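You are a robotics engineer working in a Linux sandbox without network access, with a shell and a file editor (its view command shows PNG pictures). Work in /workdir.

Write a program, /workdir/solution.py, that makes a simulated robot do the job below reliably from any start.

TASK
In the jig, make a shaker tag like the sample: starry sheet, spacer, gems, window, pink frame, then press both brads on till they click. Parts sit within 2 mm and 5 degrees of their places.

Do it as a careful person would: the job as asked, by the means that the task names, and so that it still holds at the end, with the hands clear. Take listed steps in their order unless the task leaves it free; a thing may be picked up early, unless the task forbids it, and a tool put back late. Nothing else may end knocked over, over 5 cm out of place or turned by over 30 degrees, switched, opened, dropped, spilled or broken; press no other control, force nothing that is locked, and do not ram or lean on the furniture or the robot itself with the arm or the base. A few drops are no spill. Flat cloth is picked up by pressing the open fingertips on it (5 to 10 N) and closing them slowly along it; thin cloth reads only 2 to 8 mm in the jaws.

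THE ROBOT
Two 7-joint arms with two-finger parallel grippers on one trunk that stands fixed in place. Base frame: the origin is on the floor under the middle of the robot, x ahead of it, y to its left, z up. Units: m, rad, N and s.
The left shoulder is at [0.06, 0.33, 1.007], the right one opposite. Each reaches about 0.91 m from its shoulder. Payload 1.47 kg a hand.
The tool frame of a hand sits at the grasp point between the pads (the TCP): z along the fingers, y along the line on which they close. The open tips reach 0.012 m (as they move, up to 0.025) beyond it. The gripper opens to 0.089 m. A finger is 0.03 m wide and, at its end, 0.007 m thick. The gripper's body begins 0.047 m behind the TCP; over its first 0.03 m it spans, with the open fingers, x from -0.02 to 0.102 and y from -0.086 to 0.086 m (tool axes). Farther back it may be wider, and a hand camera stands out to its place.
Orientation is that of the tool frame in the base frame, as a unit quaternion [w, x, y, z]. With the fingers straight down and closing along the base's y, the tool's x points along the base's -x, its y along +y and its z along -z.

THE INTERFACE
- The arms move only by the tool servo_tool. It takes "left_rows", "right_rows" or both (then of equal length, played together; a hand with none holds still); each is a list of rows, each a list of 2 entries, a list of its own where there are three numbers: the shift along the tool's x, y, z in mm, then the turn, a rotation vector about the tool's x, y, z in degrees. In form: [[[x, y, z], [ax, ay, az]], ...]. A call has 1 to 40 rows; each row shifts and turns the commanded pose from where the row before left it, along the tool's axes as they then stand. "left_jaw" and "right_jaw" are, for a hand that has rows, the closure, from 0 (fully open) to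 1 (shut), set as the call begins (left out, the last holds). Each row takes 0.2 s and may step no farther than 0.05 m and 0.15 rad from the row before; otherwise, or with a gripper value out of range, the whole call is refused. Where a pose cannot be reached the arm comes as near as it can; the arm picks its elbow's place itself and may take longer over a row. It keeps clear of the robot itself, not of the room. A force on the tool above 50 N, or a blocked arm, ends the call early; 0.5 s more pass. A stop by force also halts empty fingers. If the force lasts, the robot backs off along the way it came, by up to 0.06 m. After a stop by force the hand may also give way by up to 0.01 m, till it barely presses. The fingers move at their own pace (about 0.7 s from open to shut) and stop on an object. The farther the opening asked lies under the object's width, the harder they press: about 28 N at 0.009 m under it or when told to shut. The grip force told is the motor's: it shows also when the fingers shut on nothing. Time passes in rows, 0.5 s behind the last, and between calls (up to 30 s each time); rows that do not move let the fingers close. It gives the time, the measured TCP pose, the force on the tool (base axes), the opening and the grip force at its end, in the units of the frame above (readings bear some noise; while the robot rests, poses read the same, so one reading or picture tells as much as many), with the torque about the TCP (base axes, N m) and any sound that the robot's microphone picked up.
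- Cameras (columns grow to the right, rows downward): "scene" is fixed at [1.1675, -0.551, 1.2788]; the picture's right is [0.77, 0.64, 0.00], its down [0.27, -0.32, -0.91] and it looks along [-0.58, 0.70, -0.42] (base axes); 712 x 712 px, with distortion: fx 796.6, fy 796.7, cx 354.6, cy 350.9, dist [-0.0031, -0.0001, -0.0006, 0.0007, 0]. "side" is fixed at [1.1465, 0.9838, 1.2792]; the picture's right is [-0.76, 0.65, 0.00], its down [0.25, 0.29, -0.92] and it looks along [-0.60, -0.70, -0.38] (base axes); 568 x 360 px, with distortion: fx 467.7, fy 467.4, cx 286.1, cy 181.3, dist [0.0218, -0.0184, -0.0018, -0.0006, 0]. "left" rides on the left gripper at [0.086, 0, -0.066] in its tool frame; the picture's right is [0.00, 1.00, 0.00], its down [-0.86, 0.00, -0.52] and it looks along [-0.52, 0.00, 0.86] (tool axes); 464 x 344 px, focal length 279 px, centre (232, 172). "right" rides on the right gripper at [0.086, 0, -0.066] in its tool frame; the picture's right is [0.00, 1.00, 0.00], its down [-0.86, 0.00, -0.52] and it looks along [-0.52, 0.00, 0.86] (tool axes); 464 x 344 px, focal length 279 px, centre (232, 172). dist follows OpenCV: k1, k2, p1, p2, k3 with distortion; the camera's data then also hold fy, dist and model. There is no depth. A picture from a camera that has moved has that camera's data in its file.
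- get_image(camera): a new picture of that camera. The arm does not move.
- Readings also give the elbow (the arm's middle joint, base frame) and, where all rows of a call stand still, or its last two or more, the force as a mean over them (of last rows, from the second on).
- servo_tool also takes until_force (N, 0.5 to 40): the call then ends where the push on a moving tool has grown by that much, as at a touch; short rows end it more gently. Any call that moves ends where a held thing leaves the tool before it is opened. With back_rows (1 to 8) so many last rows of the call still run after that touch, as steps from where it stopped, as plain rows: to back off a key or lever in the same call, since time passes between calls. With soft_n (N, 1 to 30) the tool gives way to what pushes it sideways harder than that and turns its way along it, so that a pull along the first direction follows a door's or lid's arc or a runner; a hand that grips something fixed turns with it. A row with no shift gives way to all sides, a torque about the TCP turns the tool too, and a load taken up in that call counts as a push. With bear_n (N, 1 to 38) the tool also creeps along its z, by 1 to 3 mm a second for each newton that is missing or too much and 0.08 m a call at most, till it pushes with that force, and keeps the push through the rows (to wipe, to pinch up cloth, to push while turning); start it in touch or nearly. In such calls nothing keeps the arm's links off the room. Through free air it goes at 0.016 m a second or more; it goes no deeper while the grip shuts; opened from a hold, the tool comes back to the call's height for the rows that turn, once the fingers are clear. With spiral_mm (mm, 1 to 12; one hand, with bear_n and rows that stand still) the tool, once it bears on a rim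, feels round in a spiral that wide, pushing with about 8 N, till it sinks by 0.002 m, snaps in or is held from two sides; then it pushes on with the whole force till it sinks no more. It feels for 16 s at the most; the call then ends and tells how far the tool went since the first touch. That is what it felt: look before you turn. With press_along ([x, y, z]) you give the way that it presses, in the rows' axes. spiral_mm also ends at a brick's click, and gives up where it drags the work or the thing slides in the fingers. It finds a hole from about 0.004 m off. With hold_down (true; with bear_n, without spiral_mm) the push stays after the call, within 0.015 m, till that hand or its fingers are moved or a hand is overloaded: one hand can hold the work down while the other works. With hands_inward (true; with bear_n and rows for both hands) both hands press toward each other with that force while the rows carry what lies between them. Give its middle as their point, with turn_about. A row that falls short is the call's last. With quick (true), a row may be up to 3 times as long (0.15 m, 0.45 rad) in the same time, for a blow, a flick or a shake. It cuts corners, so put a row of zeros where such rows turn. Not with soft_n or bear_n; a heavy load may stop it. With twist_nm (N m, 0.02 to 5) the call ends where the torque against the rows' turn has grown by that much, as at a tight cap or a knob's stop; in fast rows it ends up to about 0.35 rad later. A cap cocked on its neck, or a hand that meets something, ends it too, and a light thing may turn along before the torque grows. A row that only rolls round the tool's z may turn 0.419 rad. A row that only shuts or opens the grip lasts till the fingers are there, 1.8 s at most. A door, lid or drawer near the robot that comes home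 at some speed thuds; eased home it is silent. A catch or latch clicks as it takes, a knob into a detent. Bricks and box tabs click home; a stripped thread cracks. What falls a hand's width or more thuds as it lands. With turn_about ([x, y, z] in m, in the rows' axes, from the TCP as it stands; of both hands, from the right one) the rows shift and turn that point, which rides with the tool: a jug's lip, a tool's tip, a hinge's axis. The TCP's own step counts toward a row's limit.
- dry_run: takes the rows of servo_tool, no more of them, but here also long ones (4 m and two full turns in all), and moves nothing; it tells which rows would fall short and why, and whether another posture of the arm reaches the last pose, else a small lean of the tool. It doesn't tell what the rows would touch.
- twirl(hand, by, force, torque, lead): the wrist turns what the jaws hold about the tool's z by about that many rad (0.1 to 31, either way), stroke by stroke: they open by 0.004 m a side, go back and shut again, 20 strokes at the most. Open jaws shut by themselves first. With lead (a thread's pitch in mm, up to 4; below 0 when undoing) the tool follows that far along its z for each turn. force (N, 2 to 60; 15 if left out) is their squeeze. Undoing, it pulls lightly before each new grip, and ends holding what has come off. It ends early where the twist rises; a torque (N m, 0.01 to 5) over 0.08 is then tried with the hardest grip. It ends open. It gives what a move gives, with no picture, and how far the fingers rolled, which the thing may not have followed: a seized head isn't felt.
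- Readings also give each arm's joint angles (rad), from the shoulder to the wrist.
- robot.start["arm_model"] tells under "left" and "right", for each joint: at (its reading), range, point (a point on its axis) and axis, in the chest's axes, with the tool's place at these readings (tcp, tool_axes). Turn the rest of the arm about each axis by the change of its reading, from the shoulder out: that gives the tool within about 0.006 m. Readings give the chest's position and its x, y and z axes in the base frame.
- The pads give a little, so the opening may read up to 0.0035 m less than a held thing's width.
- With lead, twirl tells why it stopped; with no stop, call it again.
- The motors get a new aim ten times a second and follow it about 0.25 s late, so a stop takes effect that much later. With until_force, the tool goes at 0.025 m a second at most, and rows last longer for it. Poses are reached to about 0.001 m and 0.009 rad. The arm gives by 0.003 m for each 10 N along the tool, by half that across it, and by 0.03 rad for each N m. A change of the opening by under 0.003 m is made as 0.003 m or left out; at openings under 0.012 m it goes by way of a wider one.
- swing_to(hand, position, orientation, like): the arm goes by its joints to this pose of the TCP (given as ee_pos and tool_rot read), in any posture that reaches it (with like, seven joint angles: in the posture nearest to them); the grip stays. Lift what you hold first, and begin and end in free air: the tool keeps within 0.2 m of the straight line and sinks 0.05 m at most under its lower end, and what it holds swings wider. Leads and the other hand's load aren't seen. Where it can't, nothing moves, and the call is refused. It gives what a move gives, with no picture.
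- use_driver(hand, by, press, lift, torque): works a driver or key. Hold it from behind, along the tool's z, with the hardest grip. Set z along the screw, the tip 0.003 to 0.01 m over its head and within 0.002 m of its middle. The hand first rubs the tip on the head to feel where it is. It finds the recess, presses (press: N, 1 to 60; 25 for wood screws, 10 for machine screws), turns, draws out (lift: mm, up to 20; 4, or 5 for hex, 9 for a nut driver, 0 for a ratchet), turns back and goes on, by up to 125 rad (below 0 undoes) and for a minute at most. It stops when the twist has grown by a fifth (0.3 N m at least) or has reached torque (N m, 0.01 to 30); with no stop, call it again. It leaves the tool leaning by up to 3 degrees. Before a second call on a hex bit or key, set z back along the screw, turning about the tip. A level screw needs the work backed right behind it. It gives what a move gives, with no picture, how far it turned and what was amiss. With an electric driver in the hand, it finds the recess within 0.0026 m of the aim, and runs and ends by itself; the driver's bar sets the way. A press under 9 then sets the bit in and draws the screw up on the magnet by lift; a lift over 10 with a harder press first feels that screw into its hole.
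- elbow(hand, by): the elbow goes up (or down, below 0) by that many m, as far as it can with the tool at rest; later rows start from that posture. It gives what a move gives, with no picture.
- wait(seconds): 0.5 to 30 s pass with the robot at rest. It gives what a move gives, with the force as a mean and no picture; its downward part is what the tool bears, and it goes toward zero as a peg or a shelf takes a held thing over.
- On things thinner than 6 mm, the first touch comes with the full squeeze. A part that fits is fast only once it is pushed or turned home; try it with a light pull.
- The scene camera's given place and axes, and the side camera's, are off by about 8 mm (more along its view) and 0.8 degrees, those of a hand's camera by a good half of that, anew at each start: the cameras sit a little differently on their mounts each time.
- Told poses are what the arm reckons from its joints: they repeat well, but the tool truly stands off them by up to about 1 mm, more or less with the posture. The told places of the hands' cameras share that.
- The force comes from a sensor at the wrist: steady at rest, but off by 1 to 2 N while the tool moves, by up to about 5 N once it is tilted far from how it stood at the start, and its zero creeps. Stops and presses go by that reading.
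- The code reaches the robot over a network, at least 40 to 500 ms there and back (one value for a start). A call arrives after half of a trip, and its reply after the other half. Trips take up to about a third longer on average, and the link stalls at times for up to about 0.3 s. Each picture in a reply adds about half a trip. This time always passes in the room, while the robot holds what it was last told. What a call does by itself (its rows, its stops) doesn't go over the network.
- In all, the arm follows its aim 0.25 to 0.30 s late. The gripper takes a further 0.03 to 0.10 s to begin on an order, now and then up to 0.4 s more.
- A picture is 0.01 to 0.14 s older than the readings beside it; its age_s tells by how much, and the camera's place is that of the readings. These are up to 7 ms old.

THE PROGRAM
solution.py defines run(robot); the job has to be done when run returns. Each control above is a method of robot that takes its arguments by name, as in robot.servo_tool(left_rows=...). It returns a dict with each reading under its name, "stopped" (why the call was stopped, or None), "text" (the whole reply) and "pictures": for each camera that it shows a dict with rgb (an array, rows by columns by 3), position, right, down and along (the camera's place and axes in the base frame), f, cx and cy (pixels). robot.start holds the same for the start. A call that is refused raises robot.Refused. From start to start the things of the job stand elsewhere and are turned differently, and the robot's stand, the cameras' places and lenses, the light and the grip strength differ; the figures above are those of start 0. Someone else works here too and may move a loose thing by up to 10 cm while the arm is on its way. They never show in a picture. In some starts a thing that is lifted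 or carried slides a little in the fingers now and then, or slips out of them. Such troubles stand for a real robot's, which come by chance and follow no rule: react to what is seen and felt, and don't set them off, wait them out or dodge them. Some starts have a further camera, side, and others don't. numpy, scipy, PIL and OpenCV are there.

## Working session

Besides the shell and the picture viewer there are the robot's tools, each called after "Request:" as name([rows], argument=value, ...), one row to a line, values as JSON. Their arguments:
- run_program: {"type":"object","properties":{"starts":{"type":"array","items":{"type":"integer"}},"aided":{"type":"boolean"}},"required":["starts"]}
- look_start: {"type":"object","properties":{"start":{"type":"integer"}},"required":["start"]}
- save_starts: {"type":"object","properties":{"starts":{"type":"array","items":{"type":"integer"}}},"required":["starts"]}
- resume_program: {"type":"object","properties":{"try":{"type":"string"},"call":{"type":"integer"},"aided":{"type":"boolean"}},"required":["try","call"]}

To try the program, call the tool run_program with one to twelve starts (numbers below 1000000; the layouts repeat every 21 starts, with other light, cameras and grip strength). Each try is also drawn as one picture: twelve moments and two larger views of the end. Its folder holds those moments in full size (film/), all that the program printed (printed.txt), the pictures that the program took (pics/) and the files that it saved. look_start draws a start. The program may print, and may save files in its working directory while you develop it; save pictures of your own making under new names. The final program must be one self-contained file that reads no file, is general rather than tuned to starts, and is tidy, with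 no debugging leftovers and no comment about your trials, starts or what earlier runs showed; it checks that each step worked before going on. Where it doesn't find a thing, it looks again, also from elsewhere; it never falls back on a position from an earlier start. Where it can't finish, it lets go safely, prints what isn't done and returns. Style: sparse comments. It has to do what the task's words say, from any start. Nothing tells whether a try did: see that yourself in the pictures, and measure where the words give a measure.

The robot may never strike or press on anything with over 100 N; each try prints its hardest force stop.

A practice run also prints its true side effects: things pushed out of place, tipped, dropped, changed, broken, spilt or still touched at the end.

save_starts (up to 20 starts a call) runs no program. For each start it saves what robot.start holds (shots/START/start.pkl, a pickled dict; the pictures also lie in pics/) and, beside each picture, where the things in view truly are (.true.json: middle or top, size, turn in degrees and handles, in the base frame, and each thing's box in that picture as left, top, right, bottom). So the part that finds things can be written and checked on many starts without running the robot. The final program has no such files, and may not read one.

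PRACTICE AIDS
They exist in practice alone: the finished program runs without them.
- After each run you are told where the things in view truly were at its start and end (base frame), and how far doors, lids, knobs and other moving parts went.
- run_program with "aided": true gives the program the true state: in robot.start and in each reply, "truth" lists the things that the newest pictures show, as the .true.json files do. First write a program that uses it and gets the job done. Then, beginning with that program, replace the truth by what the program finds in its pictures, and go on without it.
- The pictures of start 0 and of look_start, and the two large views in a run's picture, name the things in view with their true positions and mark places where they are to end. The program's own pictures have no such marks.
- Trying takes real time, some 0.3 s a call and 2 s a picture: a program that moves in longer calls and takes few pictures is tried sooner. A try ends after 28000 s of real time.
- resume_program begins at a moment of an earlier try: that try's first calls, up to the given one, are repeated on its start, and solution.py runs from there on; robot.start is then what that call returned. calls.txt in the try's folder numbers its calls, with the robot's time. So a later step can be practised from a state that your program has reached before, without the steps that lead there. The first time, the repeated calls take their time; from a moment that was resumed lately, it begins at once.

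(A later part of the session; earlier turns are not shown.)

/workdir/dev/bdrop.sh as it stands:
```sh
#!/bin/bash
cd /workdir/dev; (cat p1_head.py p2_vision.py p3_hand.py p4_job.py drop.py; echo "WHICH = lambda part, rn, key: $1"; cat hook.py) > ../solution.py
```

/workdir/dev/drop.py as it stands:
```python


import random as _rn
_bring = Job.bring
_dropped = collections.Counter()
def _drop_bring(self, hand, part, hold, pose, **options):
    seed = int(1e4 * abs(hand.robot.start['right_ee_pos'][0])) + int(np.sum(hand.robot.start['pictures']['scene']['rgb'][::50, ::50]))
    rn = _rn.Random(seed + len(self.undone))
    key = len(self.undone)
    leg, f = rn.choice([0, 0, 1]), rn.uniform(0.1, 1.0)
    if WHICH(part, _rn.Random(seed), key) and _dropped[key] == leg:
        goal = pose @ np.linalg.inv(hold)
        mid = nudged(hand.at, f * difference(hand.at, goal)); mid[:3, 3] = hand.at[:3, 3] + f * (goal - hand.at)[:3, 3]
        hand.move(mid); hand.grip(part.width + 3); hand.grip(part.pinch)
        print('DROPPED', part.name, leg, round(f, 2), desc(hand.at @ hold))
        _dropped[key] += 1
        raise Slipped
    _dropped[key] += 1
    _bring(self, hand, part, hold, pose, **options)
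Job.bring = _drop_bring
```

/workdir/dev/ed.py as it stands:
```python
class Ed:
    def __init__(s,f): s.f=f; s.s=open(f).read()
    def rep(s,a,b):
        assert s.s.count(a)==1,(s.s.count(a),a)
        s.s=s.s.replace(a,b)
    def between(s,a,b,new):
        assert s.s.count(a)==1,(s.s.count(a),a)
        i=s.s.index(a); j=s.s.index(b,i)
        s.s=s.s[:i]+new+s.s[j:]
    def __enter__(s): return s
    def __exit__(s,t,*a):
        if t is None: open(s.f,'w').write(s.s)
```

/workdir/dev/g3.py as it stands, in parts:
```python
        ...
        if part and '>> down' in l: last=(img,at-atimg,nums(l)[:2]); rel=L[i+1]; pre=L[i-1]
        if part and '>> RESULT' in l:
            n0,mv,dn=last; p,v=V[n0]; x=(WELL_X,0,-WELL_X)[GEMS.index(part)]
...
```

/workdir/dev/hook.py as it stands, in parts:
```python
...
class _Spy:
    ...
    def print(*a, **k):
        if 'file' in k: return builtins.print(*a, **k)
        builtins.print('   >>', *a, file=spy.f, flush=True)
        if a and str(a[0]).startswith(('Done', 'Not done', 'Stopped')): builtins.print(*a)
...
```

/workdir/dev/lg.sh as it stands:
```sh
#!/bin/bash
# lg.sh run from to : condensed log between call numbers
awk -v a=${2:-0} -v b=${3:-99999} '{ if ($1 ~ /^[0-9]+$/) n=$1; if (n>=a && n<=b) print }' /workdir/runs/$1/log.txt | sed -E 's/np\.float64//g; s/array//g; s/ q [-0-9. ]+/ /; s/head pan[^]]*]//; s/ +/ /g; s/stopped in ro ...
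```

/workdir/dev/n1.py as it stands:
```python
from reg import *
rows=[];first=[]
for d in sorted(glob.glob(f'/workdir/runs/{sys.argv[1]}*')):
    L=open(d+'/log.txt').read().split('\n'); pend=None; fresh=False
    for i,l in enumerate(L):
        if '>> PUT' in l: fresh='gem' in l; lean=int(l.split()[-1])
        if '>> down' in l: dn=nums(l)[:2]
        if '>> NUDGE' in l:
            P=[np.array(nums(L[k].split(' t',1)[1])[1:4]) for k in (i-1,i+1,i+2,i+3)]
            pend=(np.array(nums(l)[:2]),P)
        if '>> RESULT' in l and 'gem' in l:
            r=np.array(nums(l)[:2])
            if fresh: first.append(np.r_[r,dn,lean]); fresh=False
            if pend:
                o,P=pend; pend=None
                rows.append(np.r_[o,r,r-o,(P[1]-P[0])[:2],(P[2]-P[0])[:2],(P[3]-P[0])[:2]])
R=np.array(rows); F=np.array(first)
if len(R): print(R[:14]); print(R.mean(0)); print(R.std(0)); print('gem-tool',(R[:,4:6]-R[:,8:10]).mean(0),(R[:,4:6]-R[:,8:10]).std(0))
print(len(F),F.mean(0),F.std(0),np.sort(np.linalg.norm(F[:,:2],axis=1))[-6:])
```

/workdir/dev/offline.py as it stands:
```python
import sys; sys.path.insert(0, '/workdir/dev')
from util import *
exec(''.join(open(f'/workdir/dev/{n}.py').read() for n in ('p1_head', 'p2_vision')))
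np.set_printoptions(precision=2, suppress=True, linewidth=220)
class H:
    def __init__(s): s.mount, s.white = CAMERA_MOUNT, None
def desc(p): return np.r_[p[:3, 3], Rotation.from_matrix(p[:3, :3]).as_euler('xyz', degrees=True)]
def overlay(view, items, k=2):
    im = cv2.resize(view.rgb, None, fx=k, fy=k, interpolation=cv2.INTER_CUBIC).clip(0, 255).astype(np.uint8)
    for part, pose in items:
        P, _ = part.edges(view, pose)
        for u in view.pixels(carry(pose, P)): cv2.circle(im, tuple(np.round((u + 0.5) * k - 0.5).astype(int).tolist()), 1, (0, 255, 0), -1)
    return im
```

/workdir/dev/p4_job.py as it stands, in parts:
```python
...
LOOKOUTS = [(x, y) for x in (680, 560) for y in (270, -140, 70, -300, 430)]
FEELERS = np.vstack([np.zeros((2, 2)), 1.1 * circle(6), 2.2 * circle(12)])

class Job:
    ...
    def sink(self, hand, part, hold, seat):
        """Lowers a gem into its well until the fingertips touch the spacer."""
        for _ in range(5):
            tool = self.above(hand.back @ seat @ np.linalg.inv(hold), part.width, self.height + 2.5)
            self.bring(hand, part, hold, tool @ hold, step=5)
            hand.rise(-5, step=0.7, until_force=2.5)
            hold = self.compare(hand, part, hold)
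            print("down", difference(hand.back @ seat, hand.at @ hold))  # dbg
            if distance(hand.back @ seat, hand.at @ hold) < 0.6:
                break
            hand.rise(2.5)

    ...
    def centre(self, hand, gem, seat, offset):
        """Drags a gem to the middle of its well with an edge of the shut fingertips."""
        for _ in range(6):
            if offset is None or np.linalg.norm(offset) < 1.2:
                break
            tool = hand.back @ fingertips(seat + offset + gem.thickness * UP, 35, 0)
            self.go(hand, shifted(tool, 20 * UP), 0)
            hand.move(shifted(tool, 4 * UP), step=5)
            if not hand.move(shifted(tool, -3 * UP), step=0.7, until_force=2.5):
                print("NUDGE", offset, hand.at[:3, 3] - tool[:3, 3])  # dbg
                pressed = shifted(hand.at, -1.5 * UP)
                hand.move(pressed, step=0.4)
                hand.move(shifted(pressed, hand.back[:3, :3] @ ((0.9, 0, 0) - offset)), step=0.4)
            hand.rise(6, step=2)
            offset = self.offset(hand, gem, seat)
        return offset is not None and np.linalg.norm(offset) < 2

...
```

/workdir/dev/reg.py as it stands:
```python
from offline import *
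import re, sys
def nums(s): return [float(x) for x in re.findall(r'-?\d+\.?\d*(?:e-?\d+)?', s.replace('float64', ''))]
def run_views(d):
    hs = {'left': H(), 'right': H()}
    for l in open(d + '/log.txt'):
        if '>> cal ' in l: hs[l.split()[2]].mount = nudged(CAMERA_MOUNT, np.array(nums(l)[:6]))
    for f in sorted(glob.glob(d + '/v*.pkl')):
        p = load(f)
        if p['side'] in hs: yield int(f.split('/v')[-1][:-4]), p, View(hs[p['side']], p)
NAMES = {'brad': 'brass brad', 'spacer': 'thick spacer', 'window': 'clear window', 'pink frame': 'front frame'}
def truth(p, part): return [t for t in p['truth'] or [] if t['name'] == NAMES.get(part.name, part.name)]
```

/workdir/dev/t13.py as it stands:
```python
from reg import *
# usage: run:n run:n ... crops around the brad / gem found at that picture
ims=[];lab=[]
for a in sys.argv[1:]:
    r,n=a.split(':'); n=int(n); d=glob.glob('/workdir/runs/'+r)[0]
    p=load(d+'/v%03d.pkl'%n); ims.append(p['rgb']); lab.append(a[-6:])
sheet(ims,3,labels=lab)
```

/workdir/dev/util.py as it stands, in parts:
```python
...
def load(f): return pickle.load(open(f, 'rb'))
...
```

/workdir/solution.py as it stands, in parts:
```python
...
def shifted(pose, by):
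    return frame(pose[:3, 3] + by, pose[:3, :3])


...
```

```bash
cd /workdir/dev; python - <<'E'
from reg import *
d='/workdir/runs/020_start15'
f=sorted(glob.glob(d+'/v*.pkl'))[-3]; p=load(f)
for t in p['truth']: print(str(t)[:260])
E
grep -l "PICK FAILED" ../runs/024*/log.txt; for d in $(grep -l "PICK FAILED" ../runs/024*/log.txt); do grep -B14 -A12 "PICK FAILED" $d | grep -v "wait\|IMG" | sed -E 's/ q [-0-9. ]+/ /; s/array//g' | cut -c1-150; echo; done
```

```text
{'name': 'starry sheet', 'centre': [0.69, 0.121, 0.771], 'size': [0.056, 0.15, 0.002], 'yaw': -90.0, 'tilt': 0, 'foot_top_z': [0.77, 0.772]}
{'name': 'thick spacer', 'centre': [0.69, 0.121, 0.778], 'size': [0.056, 0.15, 0.012], 'yaw': -90.0, 'tilt': 0, 'foot_top_z': [0.772, 0.784]}
{'name': 'clear window', 'centre': [0.689, 0.121, 0.785], 'size': [0.056, 0.15, 0.002], 'yaw': -90.0, 'tilt': 0, 'foot_top_z': [0.784, 0.786]}
{'name': 'front frame', 'centre': [0.69, 0.121, 0.787], 'size': [0.056, 0.15, 0.003], 'yaw': -90.0, 'tilt': 0, 'foot_top_z': [0.786, 0.789]}
{'name': 'red gem', 'centre': [0.724, 0.121, 0.777], 'size': [0.02, 0.02, 0.011], 'yaw': -98.0, 'tilt': 0, 'foot_top_z': [0.772, 0.783]}
{'name': 'gold gem', 'centre': [0.689, 0.121, 0.777], 'size': [0.02, 0.02, 0.011], 'yaw': -100.0, 'tilt': 0, 'foot_top_z': [0.772, 0.783]}
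{'name': 'green gem', 'centre': [0.655, 0.121, 0.777], 'size': [0.02, 0.02, 0.011], 'yaw': -26.0, 'tilt': 0, 'foot_top_z': [0.772, 0.783]}
{'name': 'brass brad', 'centre': [0.75, 0.12, 0.795], 'size': [0.015, 0.015, 0.012], 'yaw': -76.0, 'tilt': 0, 'foot_top_z': [0.789, 0.801]}
{'name': 'brass brad', 'centre': [0.629, 0.121, 0.803], 'size': [0.015, 0.015, 0.012], 'yaw': -75.0, 'tilt': 1, 'foot_top_z': [0.797, 0.809]}
{'name': 'tag back', 'centre': [0.7, 0.12, 0.78], 'size': [0.056, 0.172, 0.031], 'yaw': -90.0, 'tilt': 0, 'foot_top_z': [0.765, 0.795]}
{'name': 'tag jig', 'centre': [0.695, 0.12, 0.764], 'size': [0.11, 0.2, 0.01], 'yaw': -90.0, 'tilt': 0, 'foot_top_z': [0.759, 0.768]}
{'name': 'brad tray', 'centre': [0.678, -0.101, 0.765], 'size': [0.24, 0.19, 0.013], 'yaw': -97.0, 'tilt': 0, 'foot_top_z': [0.759, 0.772]}
{'name': 'gem tray', 'centre': [0.663, 0.352, 0.765], 'size': [0.24, 0.19, 0.013], 'yaw': -89.0, 'tilt': 0, 'foot_top_z': [0.759, 0.772]}
{'name': 'sample tag', 'centre': [0.899, 0.064, 0.825], 'size': [0.084, 0.15, 0.132], 'yaw': -76.0, 'tilt': 0, 'foot_top_z': [0.759, 0.891]}
{'name': 'gift tag', 'centre': [0.976, 0.223, 0.769], 'size': [0.082, 0.107, 0.01], 'yaw': -124.0, 'tilt': 1, 'foot_top_z': [0.762, 0.775]}
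{'name': 'cover of the winter card', 'centre': [0.948, 0.38, 0.763], 'handles': [[0.886, 0.38, 0.763]], 'moves': 'turns', 'axis': [-0.01, 1.0, 0.0], 'pivot': [1.011, 0.38, 0.762], 'now': -0.0, 'shut_open': [0.0, 170.0]}
../runs/024_start42/log.txt
../runs/024_start44/log.txt
359 servo r t469 622.2 -210.1 832.6 F [-0.4, -0.3, 0.1] o25.9 g0 {'jaw': 0.71}
   >> spot brad [(([ 681.2 , -198.19,  763.72]), 0.99), (([ 681.11, -198.17,  763.72]), 0.99)]
362 servo r t471 678.1 -197.8 831.1 F [-0.7, -0.6, 0.7] o25.9 g0 {'jaw': 0.71}
   >> spot brad [(([ 680.99, -198.2 ,  763.72]), 1.22), (([ 680.96, -198.26,  763.72]), 1.21)]
   >> triangulated [ 681.15 -198.16  764.02] 0.0
   >> PUT brad right [ 681.15 -198.16  764.02    0.      0.     11.99] lean 6
365 servo r t473 677.6 -198.0 830.9 F [-0.4, -0.6, 0.6] o25.9 g0 
366 servo r t475 677.4 -197.2 812.0 F [-0.2, -0.4, 0.5] o25.9 g0 {'until_force': 4}
367 servo r t480 678.0 -197.1 789.5 F [-0.7, -0.7, 1.1] o25.9 g0 {'until_force': 3} stopped in row 22 (right hand): FORCE
   >> floor True -0.37 763.6
368 servo r t481 677.4 -197.7 790.9 F [-0.2, -0.7, 0.5] o25.9 g0 
369 servo r t482 677.5 -197.6 791.3 F [-0.1, -0.9, 0.4] o4.1 g0 {'jaw': 0.94}
   >> PICK FAILED
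370 servo r t484 677.5 -197.6 791.3 F [-0.1, -0.8, 0.4] o25.9 g0 {'jaw': 0.71}
   >> spot brad [(([ 736.65, -178.45,  763.72]), 0.92), (([ 680.05, -198.5 ,  763.72]), 0.76)]
   >> spot brad [(([761.2 , 298.78, 763.72]), 0.32)]
371 servo r t485 677.0 -198.2 832.1 F [0.0, -0.3, 0.6] o25.9 g0 
372 servo r t486 623.3 -208.0 831.6 F [-0.2, -0.9, 0.7] o25.9 g0 {'jaw': 0.71}
   >> spot brad []
375 servo r t489 636.9 -202.3 902.8 F [-0.4, -0.6, 0.7] o88.8 g0 {'jaw': 0.0}
   >> spot brad [(([ 726.33, -162.55,  763.72]), 0.74)]
378 servo r t492 668.8 -175.3 830.5 F [-0.7, -0.8, 0.6] o25.7 g0 {'jaw': 0.71}

284 servo l t459 708.6 -93.2 834.4 F [-0.6, -0.2, 0.6] o26.0 g0 {'jaw': 0.71}
   >> spot brad [(([ 760.87, -127.79,  763.57]), 1.1), (([ 760.83, -127.75,  763.57]), 1.09), (([ 701.52, -138.84,  763.57]), 0.94)]
287 servo l t462 756.4 -123.3 833.9 F [-0.6, -0.1, 0.1] o26.0 g0 {'jaw': 0.71}
   >> spot brad [(([ 760.86, -127.9 ,  763.57]), 0.83), (([ 760.78, -127.89,  763.57]), 0.83)]
   >> triangulated [ 760.8  -127.82  763.48] 0.11
   >> PUT brad left [ 760.8  -127.82  763.48    0.      0.    -33.16] lean 36
290 servo l t466 756.4 -122.8 833.7 F [-0.6, -0.1, 0.2] o26.0 g0 
291 servo l t468 755.6 -124.4 813.0 F [-0.6, -0.3, 0.2] o26.0 g0 {'until_force': 4}
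292 servo l t473 756.4 -121.8 792.1 F [-0.4, -0.3, 1.0] o26.0 g0 {'until_force': 3} stopped in row 22 (left hand): FORCE
   >> floor True 0.09 763.6
293 servo l t474 755.1 -123.7 792.7 F [-0.6, -0.3, 0.3] o26.0 g0 
294 servo l t476 755.4 -123.6 793.1 F [-0.4, -0.3, 0.4] o4.1 g0 {'jaw': 0.94}
   >> PICK FAILED
295 servo l t478 755.4 -123.6 793.1 F [-0.4, -0.1, 0.3] o26.0 g0 {'jaw': 0.71}
   >> spot brad [(([ 759.71, -127.59,  763.57]), 0.69), (([ 700.8 , -138.15,  763.57]), 0.66)]
   >> spot brad [(([728.66, 291.54, 763.57]), 0.16)]
296 servo l t480 755.6 -123.3 834.1 F [-0.6, -0.3, 0.2] o26.0 g0 
297 servo l t481 709.4 -93.2 834.1 F [-0.7, -0.6, 0.3] o26.0 g0 {'jaw': 0.71}
   >> spot brad [(([ 701.82, -138.69,  763.48]), 0.99), (([ 703.  , -105.81,  763.48]), 0.76)]
300 servo l t484 656.4 -104.3 834.4 F [-0.5, -0.1, 0.0] o26.0 g0 {'jaw': 0.71}
   >> spot brad [(([ 703.09, -105.71,  763.48]), 0.97), (([ 701.93, -138.9 ,  763.48]), 0.94), (([ 701.93, -138.95,  763.48]), 0.93)]
303 servo l t488 700.4 -137.2 833.9 F [-0.6, -0.6, 0.1] o26.0 g0 {'jaw': 0.71}
```

```bash
cd /workdir/dev; cat > g4.py <<'E'
from reg import *
T={38:((740,-30),(739,-31),[(774,-32),(739,-31),(706,-29)]),39:((690,121),(689,120),[(722,122),(689,121),(654,121)]),
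40:((639,20),(639,20),[(674,19),(640,20),(606,19)]),41:((689,171),(689,170),[(723,171),(689,170),(655,171)]),
42:((690,121),(689,120),[(724,121),(690,120),(656,120)]),43:((640,70),(639,70),[(673,71),(640,70),(606,70)]),
44:((739,170),(739,170),[(773,170),(738,170),(704,169)]),45:((689,70),(689,70),[(724,70),(689,70),(655,70)]),
46:((689,70),(689,70),[(724,70),(690,70),(655,69)]),47:((690,170),(689,170),[(723,170),(690,171),(656,169)]),
48:((639,-31),(639,-31),[(673,-31),(640,-31),(606,-32)]),49:((739,71),(739,71),[(774,70),(740,70),(705,71)])}
rows=[]
for s,(sp,mid,gs) in T.items():
    R={}
    for l in open(f'/workdir/runs/024_start{s}/log.txt'):
        if '>> RESULT' in l and 'gem' in l: R[l.split()[2]]=nums(l)[:2]
    for name,g,x in zip(('red','gold','green'),gs,(34,0,-34)):
        rows.append(np.r_[s,R[name],np.subtract(g,sp)-(x,0),np.subtract(g,mid)-(x,0)])
A=np.array(rows); print(A)
for k in (3,5):
    e=A[:,k:k+2]-A[:,1:3]; print(e.mean(0),e.std(0))
print(A.mean(0),A.std(0))
E
python g4.py
```

```text
[[38.    0.33 -0.5   0.   -2.    1.   -1.  ]
 [38.    0.22 -0.5  -1.   -1.    0.    0.  ]
 [38.    0.38  1.14  0.    1.    1.    2.  ]
 [39.   -0.54  0.5  -2.    1.   -1.    2.  ]
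 [39.   -0.35 -0.25 -1.    0.    0.    1.  ]
 [39.   -0.83 -0.59 -2.    0.   -1.    1.  ]
 [40.    0.61 -0.26  1.   -1.    1.   -1.  ]
 [40.    0.61 -0.26  1.    0.    1.    0.  ]
 [40.    0.76 -0.54  1.   -1.    1.   -1.  ]
 [41.    0.28  0.58  0.    0.    0.    1.  ]
 [41.    0.47 -0.37  0.   -1.    0.    0.  ]
 [41.    0.    0.    0.    0.    0.    1.  ]
 [42.    0.18  0.5   0.    0.    1.    1.  ]
 [42.   -0.1  -0.62  0.   -1.    1.    0.  ]
 [42.    0.39 -0.81  0.   -1.    1.    0.  ]
 [43.   -0.51  1.07 -1.    1.    0.    1.  ]
 [43.    0.55  0.09  0.    0.    1.    0.  ]
 [43.    0.25  0.16  0.    0.    1.    0.  ]
 [44.   -0.44 -0.26  0.    0.    0.    0.  ]
 [44.   -0.6   1.   -1.    0.   -1.    0.  ]
 [44.   -0.92  0.12 -1.   -1.   -1.   -1.  ]
 [45.    0.95 -0.48  1.    0.    1.    0.  ]
 [45.    0.1  -0.55  0.    0.    0.    0.  ]
 [45.   -0.26 -0.26  0.    0.    0.    0.  ]
 [46.    0.92  0.25  1.    0.    1.    0.  ]
 [46.    0.5  -0.21  1.    0.    1.    0.  ]
 [46.   -0.6  -0.74  0.   -1.    0.   -1.  ]
 [47.   -0.5   0.28 -1.    0.    0.    0.  ]
 [47.    0.57  1.    0.    1.    1.    1.  ]
 [47.    0.64 -0.74  0.   -1.    1.   -1.  ]
 [48.   -0.24  0.15  0.    0.    0.    0.  ]
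 [48.    1.14 -0.11  1.    0.    1.    0.  ]
 [48.    0.88 -0.27  1.   -1.    1.   -1.  ]
 [49.    0.34 -0.47  1.   -1.    1.   -1.  ]
 [49.    0.23 -0.46  1.   -1.    1.   -1.  ]
 [49.    0.04  0.2   0.    0.    0.    0.  ]]
[-0.15 -0.22] [0.51 0.47]
[0.27 0.12] [0.39 0.65]
[43.5   0.15 -0.06  0.   -0.28  0.42  0.06] [3.45 0.53 0.53 0.82 0.69 0.68 0.81]
```

```bash
cd /workdir/dev; python n1.py 024 | head -10; W=140 ./lg.sh 024_start38 166 186 | grep -v "wait\|IMG\|register"; W=140 ./lg.sh 024_start38 261 296 | grep -v "wait\|IMG\|register"
```

```text
[[ 1.16  2.73  0.27 -1.31 -0.89 -4.04  0.1   0.1  -0.3  -1.3  -0.9  -3.4 ]
 [ 0.27 -1.31  0.33 -0.5   0.06  0.81  0.1   0.    0.9   0.9   0.8   1.7 ]
 [ 1.24 -0.41 -0.08  1.58 -1.32  1.99  0.1  -0.2  -0.2   0.   -0.3   0.8 ]
 [-0.08  1.58  0.43  1.34  0.51 -0.24  0.1  -0.1   1.2  -0.7   1.5  -0.8 ]
 [-0.04  1.24  0.38  1.14  0.42 -0.1   0.1  -0.1   0.8  -0.6   0.5  -0.6 ]
 [ 1.27 -0.63  0.18  0.5  -1.09  1.13  0.1  -0.1   0.    0.   -1.2   1.1 ]
 [ 0.84 -1.99 -0.51  1.07 -1.35  3.06  1.2   0.8   0.8   1.    0.    2.8 ]
 [ 2.04 -0.18  0.92  0.25 -1.12  0.43  0.   -0.1  -0.2   0.2  -0.8   0.3 ]
 [ 1.68 -0.22 -0.5   0.28 -2.18  0.5   0.1  -0.1  -0.3  -0.1  -1.1   0.5 ]
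 [ 1.34 -0.51  0.88 -0.27 -0.46  0.24  0.    0.    0.    0.   -0.6   0.2 ]]
 >> RESULT red gem [1.16 2.73 0. 0. 0. 0. ] 0.7 True
168 servo r t230 774.3 -27.6 830.5 F [-0.2, 0.4, 0.2] o0.0 g18 {'jaw': 1.0}
169 servo r t231 774.8 -28.9 816.8 F [-0.2, 0.3, 0.7] o0.0 g18 
170 servo r t235 773.9 -28.9 810.9 F [-0.2, 0.0, 1.3] o0.0 g22 {'until_force': 2.5} row 13 : FORCE
 >> NUDGE [1.16 2.73 0. ] [-0.41 -0.63 -0.48]
171 servo r t236 774.0 -28.8 810.8 F [0.0, 0.1, 2.7] o0.0 g22 
172 servo r t238 773.6 -30.2 810.7 F [-0.1, 1.6, 4.5] o0.0 g22 
173 servo r t240 773.0 -32.3 813.9 F [-0.2, 0.3, 0.4] o0.0 g19 
174 servo r t241 773.1 -32.1 833.4 F [-0.1, 0.2, 0.3] o0.0 g18 
175 servo r t242 734.5 -41.6 824.0 F [-0.3, 0.1, 0.4] o88.8 g0 {'jaw': 0.0}
 >> RESULT red gem [ 0.27 -1.31 0. 0. 0. -0. ] 0.73 True
178 servo r t245 773.6 -32.6 832.1 F [-0.2, 0.0, 0.6] o0.0 g23 {'jaw': 1.0}
179 servo r t247 773.5 -32.3 815.9 F [-0.3, 0.2, 0.7] o0.0 g22 
180 servo r t250 772.6 -32.1 810.9 F [0.0, 0.0, 1.3] o0.0 g21 {'until_force': 2.5} row 11 : FORCE
 >> NUDGE [ 0.27 -1.31 0. ] [-0.94 0.3 -0.84]
181 servo r t251 772.7 -32.1 810.8 F [0.1, 0.0, 2.7] o0.0 g22 
182 servo r t253 773.5 -31.2 810.7 F [-1.2, -0.9, 5.3] o0.0 g22 
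183 servo r t254 773.4 -30.4 813.6 F [-0.2, 0.2, 0.5] o0.0 g23 
184 servo r t256 773.3 -30.7 834.2 F [-0.2, 0.1, 0.5] o0.0 g23 
185 servo r t257 734.0 -42.1 824.4 F [0.0, 0.2, 0.5] o88.8 g0 {'jaw': 0.0}
 >> RESULT green gem [ 1.24 -0.41 0. 0. 0. 0. ] 0.71 True
263 servo l t358 707.0 -29.1 831.7 F [-0.1, -0.5, -0.6] o0.0 g22 {'jaw': 1.0}
264 servo l t360 706.2 -31.8 815.6 F [-0.3, -0.1, -0.2] o0.0 g23 
265 servo l t363 706.2 -31.1 811.2 F [-0.7, 0.2, 0.7] o0.0 g22 {'until_force': 2.5} row 10 : FORCE
 >> NUDGE [ 1.24 -0.41 0. ] [-0.19 -0.56 -0.62]
266 servo l t364 706.3 -31.3 811.1 F [-0.2, 0.2, 1.8] o0.0 g22 
267 servo l t366 706.0 -31.1 811.1 F [0.6, -0.9, 4.1] o0.0 g22 
268 servo l t367 705.9 -30.3 813.6 F [0.3, -0.4, -0.8] o0.0 g22 
269 servo l t369 704.9 -30.0 834.4 F [0.1, -0.2, -0.5] o0.0 g22 
270 servo l t371 666.6 -21.5 823.2 F [-0.1, -0.5, -0.1] o88.8 g0 {'jaw': 0.0}
 >> RESULT green gem [-0.08 1.58 0. 0. 0. 0. ] 0.71 True
273 servo l t373 705.0 -28.2 831.3 F [0.3, -0.3, -0.8] o0.0 g23 {'jaw': 1.0}
274 servo l t375 705.3 -28.5 816.2 F [-0.2, -0.3, -0.2] o0.0 g22 
275 servo l t378 704.6 -29.0 811.3 F [0.1, -0.6, -0.1] o0.0 g21 {'until_force': 2.5} row 11 : FORCE
 >> NUDGE [-0.08 1.58 0. ] [-0.33 -0.46 -0.62]
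276 servo l t380 704.7 -29.1 811.2 F [0.4, -0.1, 1.6] o0.0 g22 
277 servo l t382 705.8 -29.7 810.8 F [-1.5, 0.6, 4.3] o0.0 g21 
278 servo l t383 706.1 -29.8 814.0 F [0.3, -0.6, -0.6] o0.0 g22 
279 servo l t384 706.0 -29.6 834.8 F [-0.1, -0.1, -1.2] o0.0 g23 
280 servo l t386 665.6 -22.2 822.1 F [-0.4, -0.6, 0.0] o88.8 g0 {'jaw': 0.0}
 >> RESULT green gem [0.43 1.34 0. 0. 0. 0. ] 0.71 True
283 servo l t388 705.7 -28.1 831.9 F [-0.1, -0.1, -0.6] o0.0 g23 {'jaw': 1.0}
284 servo l t390 705.0 -28.9 816.0 F [-0.1, -0.3, -0.5] o0.0 g23 
285 servo l t393 706.2 -29.0 811.2 F [0.4, -0.4, 0.8] o0.0 g22 {'until_force': 2.5}
286 servo l t394 705.5 -28.9 815.8 F [0.3, -0.2, -0.5] o0.0 g23 
287 servo l t396 705.6 -29.3 835.2 F [-0.2, -0.3, -0.6] o0.0 g23 
288 servo l t398 666.8 -20.5 822.9 F [0.0, 0.1, -0.7] o88.8 g0 {'jaw': 0.0}
 >> RESULT green gem [-0.04 1.24 0. 0. 0. 0. ] 0.73 True
291 servo l t401 705.0 -28.5 832.1 F [0.0, -0.2, -0.2] o0.0 g23 {'jaw': 1.0}
292 servo l t403 704.6 -29.1 816.0 F [-0.1, -0.2, -0.7] o0.0 g23 
293 servo l t406 705.5 -29.1 811.1 F [0.0, -0.4, 0.4] o0.0 g22 {'until_force': 2.5} row 11 : FORCE
 >> NUDGE [-0.04 1.24 0. ] [ 0.44 -0.31 -0.63]
294 servo l t407 705.6 -29.2 811.0 F [0.5, -0.3, 1.6] o0.0 g22 
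295 servo l t409 706.3 -29.7 810.9 F [-0.8, 0.7, 4.1] o0.0 g22 
296 servo l t410 706.0 -29.7 813.8 F [-0.3, 0.3, -0.2] o0.0 g23 
```

```bash
cd /workdir/dev
python - <<'E'
from ed import Ed
with Ed('p4_job.py') as e:
    e.rep('''        for _ in range(6):
            if offset is None or np.linalg.norm(offset) < 1.2:
                break''','''        for allowed in (0.8, 0.8, 0.8, 0.9, 1.0, 1.1, 1.2, 1.4, 1.6):
            if offset is None or np.linalg.norm(offset) < allowed:
                break''')
    e.rep('''        """Lowers a gem into its well until the fingertips touch the spacer."""
''','''        """Lowers a gem into its well until the fingertips touch the spacer."""
        seat = shifted(seat, (-CREEP, 0, 0))
''')
    e.rep('''hand.back[:3, :3] @ ((0.9, 0, 0) - offset))''','''hand.back[:3, :3] @ ((YIELD, 0, 0) - offset))''')
    e.rep('''FEELERS = ''','''CREEP, YIELD = 0.4, 0.8  # how far a gem moves ahead as it drops, and a leaning fingertip back as it presses
FEELERS = ''')
E
./bdrop.sh "isinstance(part, Layer) and key == rn.choice([9, 8, 4, 3])"; grep -n "WHICH" ../solution.py; python - <<'E'
import random,pickle,glob,numpy as np
print(glob.glob('/workdir/shots/*')[:30])
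E
```

```text
1145:    if WHICH(part, _rn.Random(seed), key) and _dropped[key] == leg:
1155:WHICH = lambda part, rn, key: isinstance(part, Layer) and key == rn.choice([9, 8, 4, 3])
['/workdir/shots/3', '/workdir/shots/39', '/workdir/shots/23', '/workdir/shots/33', '/workdir/shots/8', '/workdir/shots/5', '/workdir/shots/17', '/workdir/shots/35', '/workdir/shots/26', '/workdir/shots/27', '/workdir/shots/21', '/workdir/shots/9', '/workdir/shots/2', '/workdir/shots/11', '/workdir/shots/25', '/workdir/shots/13', '/workdir/shots/6', '/workdir/shots/14', '/workdir/shots/19', '/workdir/shots/29', '/workdir/shots/30', '/workdir/shots/24', '/workdir/shots/36', '/workdir/shots/7', '/workdir/shots/0', '/workdir/shots/31', '/workdir/shots/22', '/workdir/shots/20', '/workdir/shots/10', '/workdir/shots/18']
```

Request:
run_program(starts=[1,2,3,4,5])

```text
start 1: the program ran to its end; ended at 745 s after 476 calls; force stops 0; side effects: none; picture: runs/025_start1/film.png
truly, at the start (base frame, m): starry sheet middle [0.61, -0.192, 0.773], turned -86.0 degrees; thick spacer middle [0.641, 0.343, 0.778], turned -90.0 degrees; clear window middle [0.605, -0.102, 0.773], turned -86.0 degrees; front frame middle [0.641, 0.253, 0.773], turned -90.0 degrees; red gem middle [0.585, 0.18, 0.768], turned -90.0 degrees; gold gem middle [0.695, 0.179, 0.768], turned -90.0 degrees; green gem middle [0.64, 0.18, 0.768], turned -90.0 degrees; brass brad middle [0.585, -0.266, 0.769], turned -86.0 degrees; brass brad middle [0.645, -0.262, 0.769], turned -86.0 degrees; brad tray middle [0.609, -0.177, 0.765], turned -86.0 degrees; tag back middle [0.651, 0.07, 0.78], turned -90.0 degrees; tag jig middle [0.645, 0.07, 0.764], turned -90.0 degrees; gem tray middle [0.641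, 0.268, 0.765], turned -90.0 degrees
truly, at the end (base frame, m): starry sheet middle [0.639, 0.07, 0.771], turned -90.0 degrees; thick spacer middle [0.639, 0.07, 0.778], turned -90.0 degrees; clear window middle [0.64, 0.07, 0.785], turned -90.0 degrees; front frame middle [0.639, 0.07, 0.787], turned -90.0 degrees; red gem middle [0.673, 0.07, 0.777], turned -96.0 degrees; gold gem middle [0.639, 0.07, 0.777], turned -100.0 degrees; green gem middle [0.605, 0.07, 0.777], turned -100.0 degrees; brass brad middle [0.578, 0.07, 0.795], turned -56.0 degrees; brass brad middle [0.7, 0.07, 0.795], turned -62.0 degrees; gem tray middle [0.641, 0.268, 0.765], turned -90.0 degrees; paper sheet middle [0.831, 0.605, 0.761], its own corners [[0.81, 0.732, 0.759], [0.707, 0.638, 0.759], [0.852, 0.478, 0.762], [0.955, 0.572, 0.762]], 100% lying open; paper sheet middle [0.834, 0.61, 0.761], its own corners [[0.81, 0.736, 0.759], [0.709, 0.64, 0.759], [0.857, 0.483, 0.762], [0.959, 0.579, 0.762]], 100% lying open; brad tray middle [0.61, -0.177, 0.765], turned -86.0 degrees
truly, parts that move: cover of the winter card turns from 0 (shut) to 170 (open) degrees: -0 at the start, -0 to -0 on the way, -0 at the end; press cover plate turns from 0 (shut) to 108 (open) degrees: 0 at the start, 0 to 0 on the way, 0 at the end; press bed slides from 0 (shut) to 250 (open) mm: 0 at the start, 0 to 0 on the way, 0 at the end
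Done: the tag is assembled and both brads clicked.

start 2: the program ran to its end; ended at 494 s after 348 calls; force stops 0; side effects: none; picture: runs/025_start2/film.png
truly, at the start (base frame, m): starry sheet middle [0.718, -0.06, 0.773], turned -80.0 degrees; thick spacer middle [0.693, 0.461, 0.778], turned -97.0 degrees; clear window middle [0.702, 0.028, 0.773], turned -80.0 degrees; front frame middle [0.683, 0.371, 0.773], turned -97.0 degrees; red gem middle [0.62, 0.305, 0.768], turned -97.0 degrees; gold gem middle [0.729, 0.292, 0.768], turned -97.0 degrees; green gem middle [0.674, 0.299, 0.768], turned -97.0 degrees; brass brad middle [0.702, -0.138, 0.769], turned -80.0 degrees; brass brad middle [0.761, -0.127, 0.769], turned -80.0 degrees
truly, at the end (base frame, m): starry sheet middle [0.739, 0.17, 0.771], turned -90.0 degrees; thick spacer middle [0.739, 0.17, 0.778], turned -90.0 degrees; clear window middle [0.739, 0.17, 0.785], turned -90.0 degrees; front frame middle [0.708, 0.308, 0.766], turned -96.0 degrees; red gem middle [0.773, 0.169, 0.777], turned -111.0 degrees; gold gem middle [0.739, 0.17, 0.777], turned -111.0 degrees; green gem middle [0.705, 0.169, 0.777], turned -112.0 degrees; brass brad middle [0.702, -0.138, 0.769], turned -80.0 degrees; brass brad middle [0.761, -0.127, 0.769], turned -80.0 degrees; gem tray middle [0.685, 0.399, 0.765], turned -96.0 degrees
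truly, parts that move: cover of the winter card turns from 0 (shut) to 170 (open) degrees: -0 at the start, -0 to -0 on the way, -0 at the end; press cover plate turns from 0 (shut) to 108 (open) degrees: 0 at the start, 0 to 0 on the way, 0 at the end; press bed slides from 0 (shut) to 250 (open) mm: 0 at the start, 0 to 0 on the way, 0 at the end
Stopped: the pink frame could not be put in its place.
Not done: pink frame, brad, brad.

start 3: the program ran to its end; ended at 410 s after 302 calls; force stops 0; side effects: none; picture: runs/025_start3/film.png
truly, at the start (base frame, m): starry sheet middle [0.653, -0.184, 0.773], turned -79.0 degrees; thick spacer middle [0.618, 0.376, 0.778], turned -73.0 degrees; clear window middle [0.636, -0.096, 0.773], turned -79.0 degrees; front frame middle [0.644, 0.29, 0.773], turned -73.0 degrees; red gem middle [0.613, 0.204, 0.768], turned -73.0 degrees; gold gem middle [0.718, 0.236, 0.768], turned -73.0 degrees; green gem middle [0.666, 0.22, 0.768], turned -73.0 degrees; brass brad middle [0.638, -0.261, 0.769], turned -79.0 degrees; brass brad middle [0.697, -0.25, 0.769], turned -79.0 degrees; gem tray middle [0.64, 0.304, 0.765], turned -73.0 degrees; brad tray middle [0.65, -0.169, 0.765], turned -79.0 degrees; tag back middle [0.701, 0.07, 0.78], turned -90.0 degrees
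truly, at the end (base frame, m): starry sheet middle [0.691, 0.07, 0.771], turned -90.0 degrees; thick spacer middle [0.691, 0.07, 0.778], turned -90.0 degrees; clear window middle [0.657, -0.046, 0.767], turned -81.0 degrees; front frame middle [0.645, 0.29, 0.773], turned -73.0 degrees; red gem middle [0.725, 0.07, 0.777], turned -82.0 degrees; gold gem middle [0.69, 0.07, 0.777], turned -83.0 degrees; green gem middle [0.657, 0.07, 0.777], turned -83.0 degrees; brass brad middle [0.638, -0.261, 0.769], turned -79.0 degrees; brass brad middle [0.697, -0.25, 0.769], turned -79.0 degrees; gem tray middle [0.64, 0.304, 0.765], turned -73.0 degrees; paper sheet middle [0.881, 0.605, 0.761], its own corners [[0.86, 0.732, 0.759], [0.757, 0.638, 0.759], [0.902, 0.478, 0.762], [1.005, 0.572, 0.762]], 100% lying open; paper sheet middle [0.884, 0.61, 0.761], its own corners [[0.86, 0.736, 0.759], [0.759, 0.64, 0.759], [0.907, 0.483, 0.762], [1.009, 0.579, 0.762]], 100% lying open; brad tray middle [0.65, -0.169, 0.765], turned -79.0 degrees
truly, parts that move: cover of the winter card turns from 0 (shut) to 170 (open) degrees: -0 at the start, -0 to -0 on the way, -0 at the end; press cover plate turns from 0 (shut) to 108 (open) degrees: 0 at the start, 0 to 0 on the way, 0 at the end; press bed slides from 0 (shut) to 250 (open) mm: 0 at the start, 0 to 0 on the way, 0 at the end
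Stopped: the window could not be put in its place.
Not done: window, pink frame, brad, brad.

start 4: the program ran to its end; ended at 174 s after 125 calls; force stops 0; side effects: none; picture: runs/025_start4/film.png
truly, at the start (base frame, m): starry sheet middle [0.648, -0.171, 0.773], turned -73.0 degrees; thick spacer middle [0.7, 0.39, 0.778], turned -92.0 degrees; clear window middle [0.622, -0.085, 0.773], turned -73.0 degrees; front frame middle [0.697, 0.3, 0.773], turned -92.0 degrees; red gem middle [0.64, 0.229, 0.768], turned -92.0 degrees; gold gem middle [0.75, 0.225, 0.768], turned -92.0 degrees; green gem middle [0.695, 0.227, 0.768], turned -92.0 degrees; brass brad middle [0.64, -0.249, 0.769], turned -73.0 degrees; brass brad middle [0.697, -0.232, 0.769], turned -73.0 degrees; brad tray middle [0.643, -0.156, 0.765], turned -73.0 degrees; tag back middle [0.701, 0.07, 0.78], turned -90.0 degrees; tag jig middle [0.695, 0.07, 0.764], turned -90.0 degrees
truly, at the end (base frame, m): starry sheet middle [0.67, -0.021, 0.769], turned -81.0 degrees; thick spacer middle [0.7, 0.39, 0.778], turned -92.0 degrees; clear window middle [0.622, -0.085, 0.773], turned -73.0 degrees; front frame middle [0.697, 0.3, 0.773], turned -92.0 degrees; red gem middle [0.64, 0.229, 0.768], turned -92.0 degrees; gold gem middle [0.75, 0.225, 0.768], turned -92.0 degrees; green gem middle [0.695, 0.227, 0.768], turned -92.0 degrees; brass brad middle [0.64, -0.249, 0.769], turned -73.0 degrees; brass brad middle [0.697, -0.232, 0.769], turned -73.0 degrees; gem tray middle [0.698, 0.315, 0.765], turned -92.0 degrees; paper sheet middle [0.881, 0.605, 0.761], its own corners [[0.86, 0.732, 0.759], [0.757, 0.638, 0.759], [0.902, 0.478, 0.762], [1.005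, 0.572, 0.762]], 100% lying open; paper sheet middle [0.884, 0.61, 0.761], its own corners [[0.86, 0.736, 0.759], [0.759, 0.64, 0.759], [0.907, 0.483, 0.762], [1.009, 0.579, 0.762]], 100% lying open; brad tray middle [0.643, -0.156, 0.765], turned -73.0 degrees
truly, parts that move: cover of the winter card turns from 0 (shut) to 170 (open) degrees: -0 at the start, -0 to -0 on the way, -0 at the end; press cover plate turns from 0 (shut) to 108 (open) degrees: 0 at the start, 0 to 0 on the way, 0 at the end; press bed slides from 0 (shut) to 250 (open) mm: 0 at the start, 0 to 0 on the way, 0 at the end
Stopped: the starry sheet could not be put in its place.
Not done: starry sheet, spacer, red gem, gold gem, green gem, window, pink frame, brad, brad.

start 5: the program ran to its end; ended at 525 s after 352 calls; force stops 0; side effects: none; picture: runs/025_start5/film.png
truly, at the start (base frame, m): starry sheet middle [0.718, -0.107, 0.773], turned -74.0 degrees; thick spacer middle [0.722, 0.485, 0.778], turned -109.0 degrees; clear window middle [0.693, -0.02, 0.773], turned -74.0 degrees; front frame middle [0.693, 0.399, 0.773], turned -109.0 degrees; red gem middle [0.617, 0.348, 0.768], turned -109.0 degrees; gold gem middle [0.721, 0.313, 0.768], turned -109.0 degrees; green gem middle [0.669, 0.33, 0.768], turned -109.0 degrees; brass brad middle [0.71, -0.185, 0.769], turned -74.0 degrees; brass brad middle [0.767, -0.169, 0.769], turned -74.0 degrees; tag back middle [0.701, 0.17, 0.78], turned -90.0 degrees; tag jig middle [0.695, 0.17, 0.764], turned -90.0 degrees; gem tray middle [0.697, 0.414, 0.765], turned -109.0 degrees
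truly, at the end (base frame, m): starry sheet middle [0.69, 0.17, 0.771], turned -90.0 degrees; thick spacer middle [0.69, 0.17, 0.778], turned -90.0 degrees; clear window middle [0.69, 0.17, 0.785], turned -90.0 degrees; front frame middle [0.682, 0.218, 0.775], turned -90.0 degrees; red gem middle [0.724, 0.169, 0.777], turned -126.0 degrees; gold gem middle [0.691, 0.171, 0.777], turned -121.0 degrees; green gem middle [0.656, 0.17, 0.777], turned -124.0 degrees; brass brad middle [0.71, -0.185, 0.769], turned -74.0 degrees; brass brad middle [0.767, -0.169, 0.769], turned -74.0 degrees; gem tray middle [0.698, 0.414, 0.765], turned -109.0 degrees; tag back middle [0.701, 0.17, 0.78], turned -90.0 degrees; tag jig middle [0.695, 0.17, 0.764], turned -90.0 degrees
truly, parts that move: press cover plate turns from 0 (shut) to 108 (open) degrees: 0 at the start, 0 to 0 on the way, 0 at the end; press bed slides from 0 (shut) to 250 (open) mm: 0 at the start, 0 to 0 on the way, 0 at the end; cover of the winter card turns from 0 (shut) to 170 (open) degrees: -0 at the start, -0 to -0 on the way, -0 at the end
Stopped: the pink frame could not be put in its place.
Not done: pink frame, brad, brad.
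```

```bash
cd /workdir/dev; python summ.py 025 | sed -E 's/ g\([^)]*\)//g' | grep -A7 "DROPPED" | grep -v "gem\|gold\|green\|red ge\|brad r\|PRESS" | cut -c1-200; for s in 1 2 3 4 5; do n=$(grep -A60 DROPPED ../runs/025_start$s/log.txt | grep IMG | head -1 | cut -d' ' -f1); printf "025_start$s:$n "; done > /tmp/l; python t13.py $(cat /tmp/l)
```

```text
87 spacer l L10 flF-9.29 !98 DROPPED spacer 0 0.22 [638.12 300.36 819.8   -0.1  !98 SLIPPED
106 spacer l L10 flT0.05 !109 BLOCKED !109 PICK FAILED
114 spacer l L10 flT-0.04 !117 BLOCKED !117 PICK FAILED
122 spacer l L10 flT0.05 !125 BLOCKED !125 PICK FAILED
130 spacer l L10 flT-2.05 h138(0.8 1.5 -0.2 s0.68) d8.5 dn(-0.1 -0.6 -0.5) R(-0.3 -0.7 -0.0 s0.81)
--
284 pink f l L10 flF-8.07 !295 DROPPED pink frame 0 0.58 [708.37 299.95 816.94  - !295 SLIPPED
300 pink f l L10 flT-4.39 !305 PICK FAILED
310 pink f l L10 flT-4.55 !315 PICK FAILED
320 pink f l L10 flT-5.04 !325 PICK FAILED
330 pink f l L10 flT-4.29 !335 PICK FAILED
340 pink f l L10 flT-4.57 !345 PICK FAILED !346 Stopped: the pink frame could not be put in its pl !348 Not done: pink frame, brad, brad.
== 025_start3
 call 689.8 70.2 770.7 -0.0 e1.00 calr 691.2 71.8 770.4 0.0 e1.00 S
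--
240 window l L10 flF-6.73 !251 DROPPED window 0 0.49 [656.28 -49.91 815.55  -0.69 !251 SLIPPED
256 window l L10 flT4.38 !259 BLOCKED !259 PICK FAILED
266 window r L10 flT3.93 !269 BLOCKED !269 PICK FAILED
276 window l L10 flT4.53 !279 BLOCKED !279 PICK FAILED
286 window r L10 flT4.04 !289 BLOCKED !289 PICK FAILED
296 window l L10 flT4.55 !299 BLOCKED !299 PICK FAILED !300 Stopped: the window could not be put in its place. !302 Not done: window, pink frame, brad, brad.
== 025_start4
 call 690.8 72.4 770.8 0.2 e0.91 calr 691.7 71.1 771.6 0.1 e1.00 S
57 starry r L13 flF-5.37 !68 DROPPED starry sheet 0 0.83 [673.24 -32.6  816.74  !68 SLIPPED
79 starry l L10 flT7.17 !82 BLOCKED !82 PICK FAILED
93 starry r L10 flT2.35 !96 BLOCKED !96 PICK FAILED
101 starry r L10 flT4.89 !104 BLOCKED !104 PICK FAILED
111 starry l L10 flT8.25 !114 BLOCKED !114 PICK FAILED
== 025_start5
 call 689.9 168.6 770.5 0.1 e1.00 calr 690.1 168.5 770.6 -0.0 e1.00 S
--
289 pink f l L10 flF-6.82 !303 DROPPED pink frame 1 0.44 [682.83 211.65 815.62  - !303 SLIPPED
314 pink f l L10 flT4.11 !317 BLOCKED !317 PICK FAILED
322 pink f l L10 flT3.55 !325 BLOCKED !325 PICK FAILED
330 pink f l L10 flT4.73 !333 BLOCKED !333 PICK FAILED
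338 pink f l L10 flT4.22 !341 BLOCKED !341 PICK FAILED
346 pink f l L10 flT4.42 !349 BLOCKED !349 PICK FAILED !350 Stopped: the pink frame could not be put in its pl !352 Not done: pink frame, brad, brad.
```

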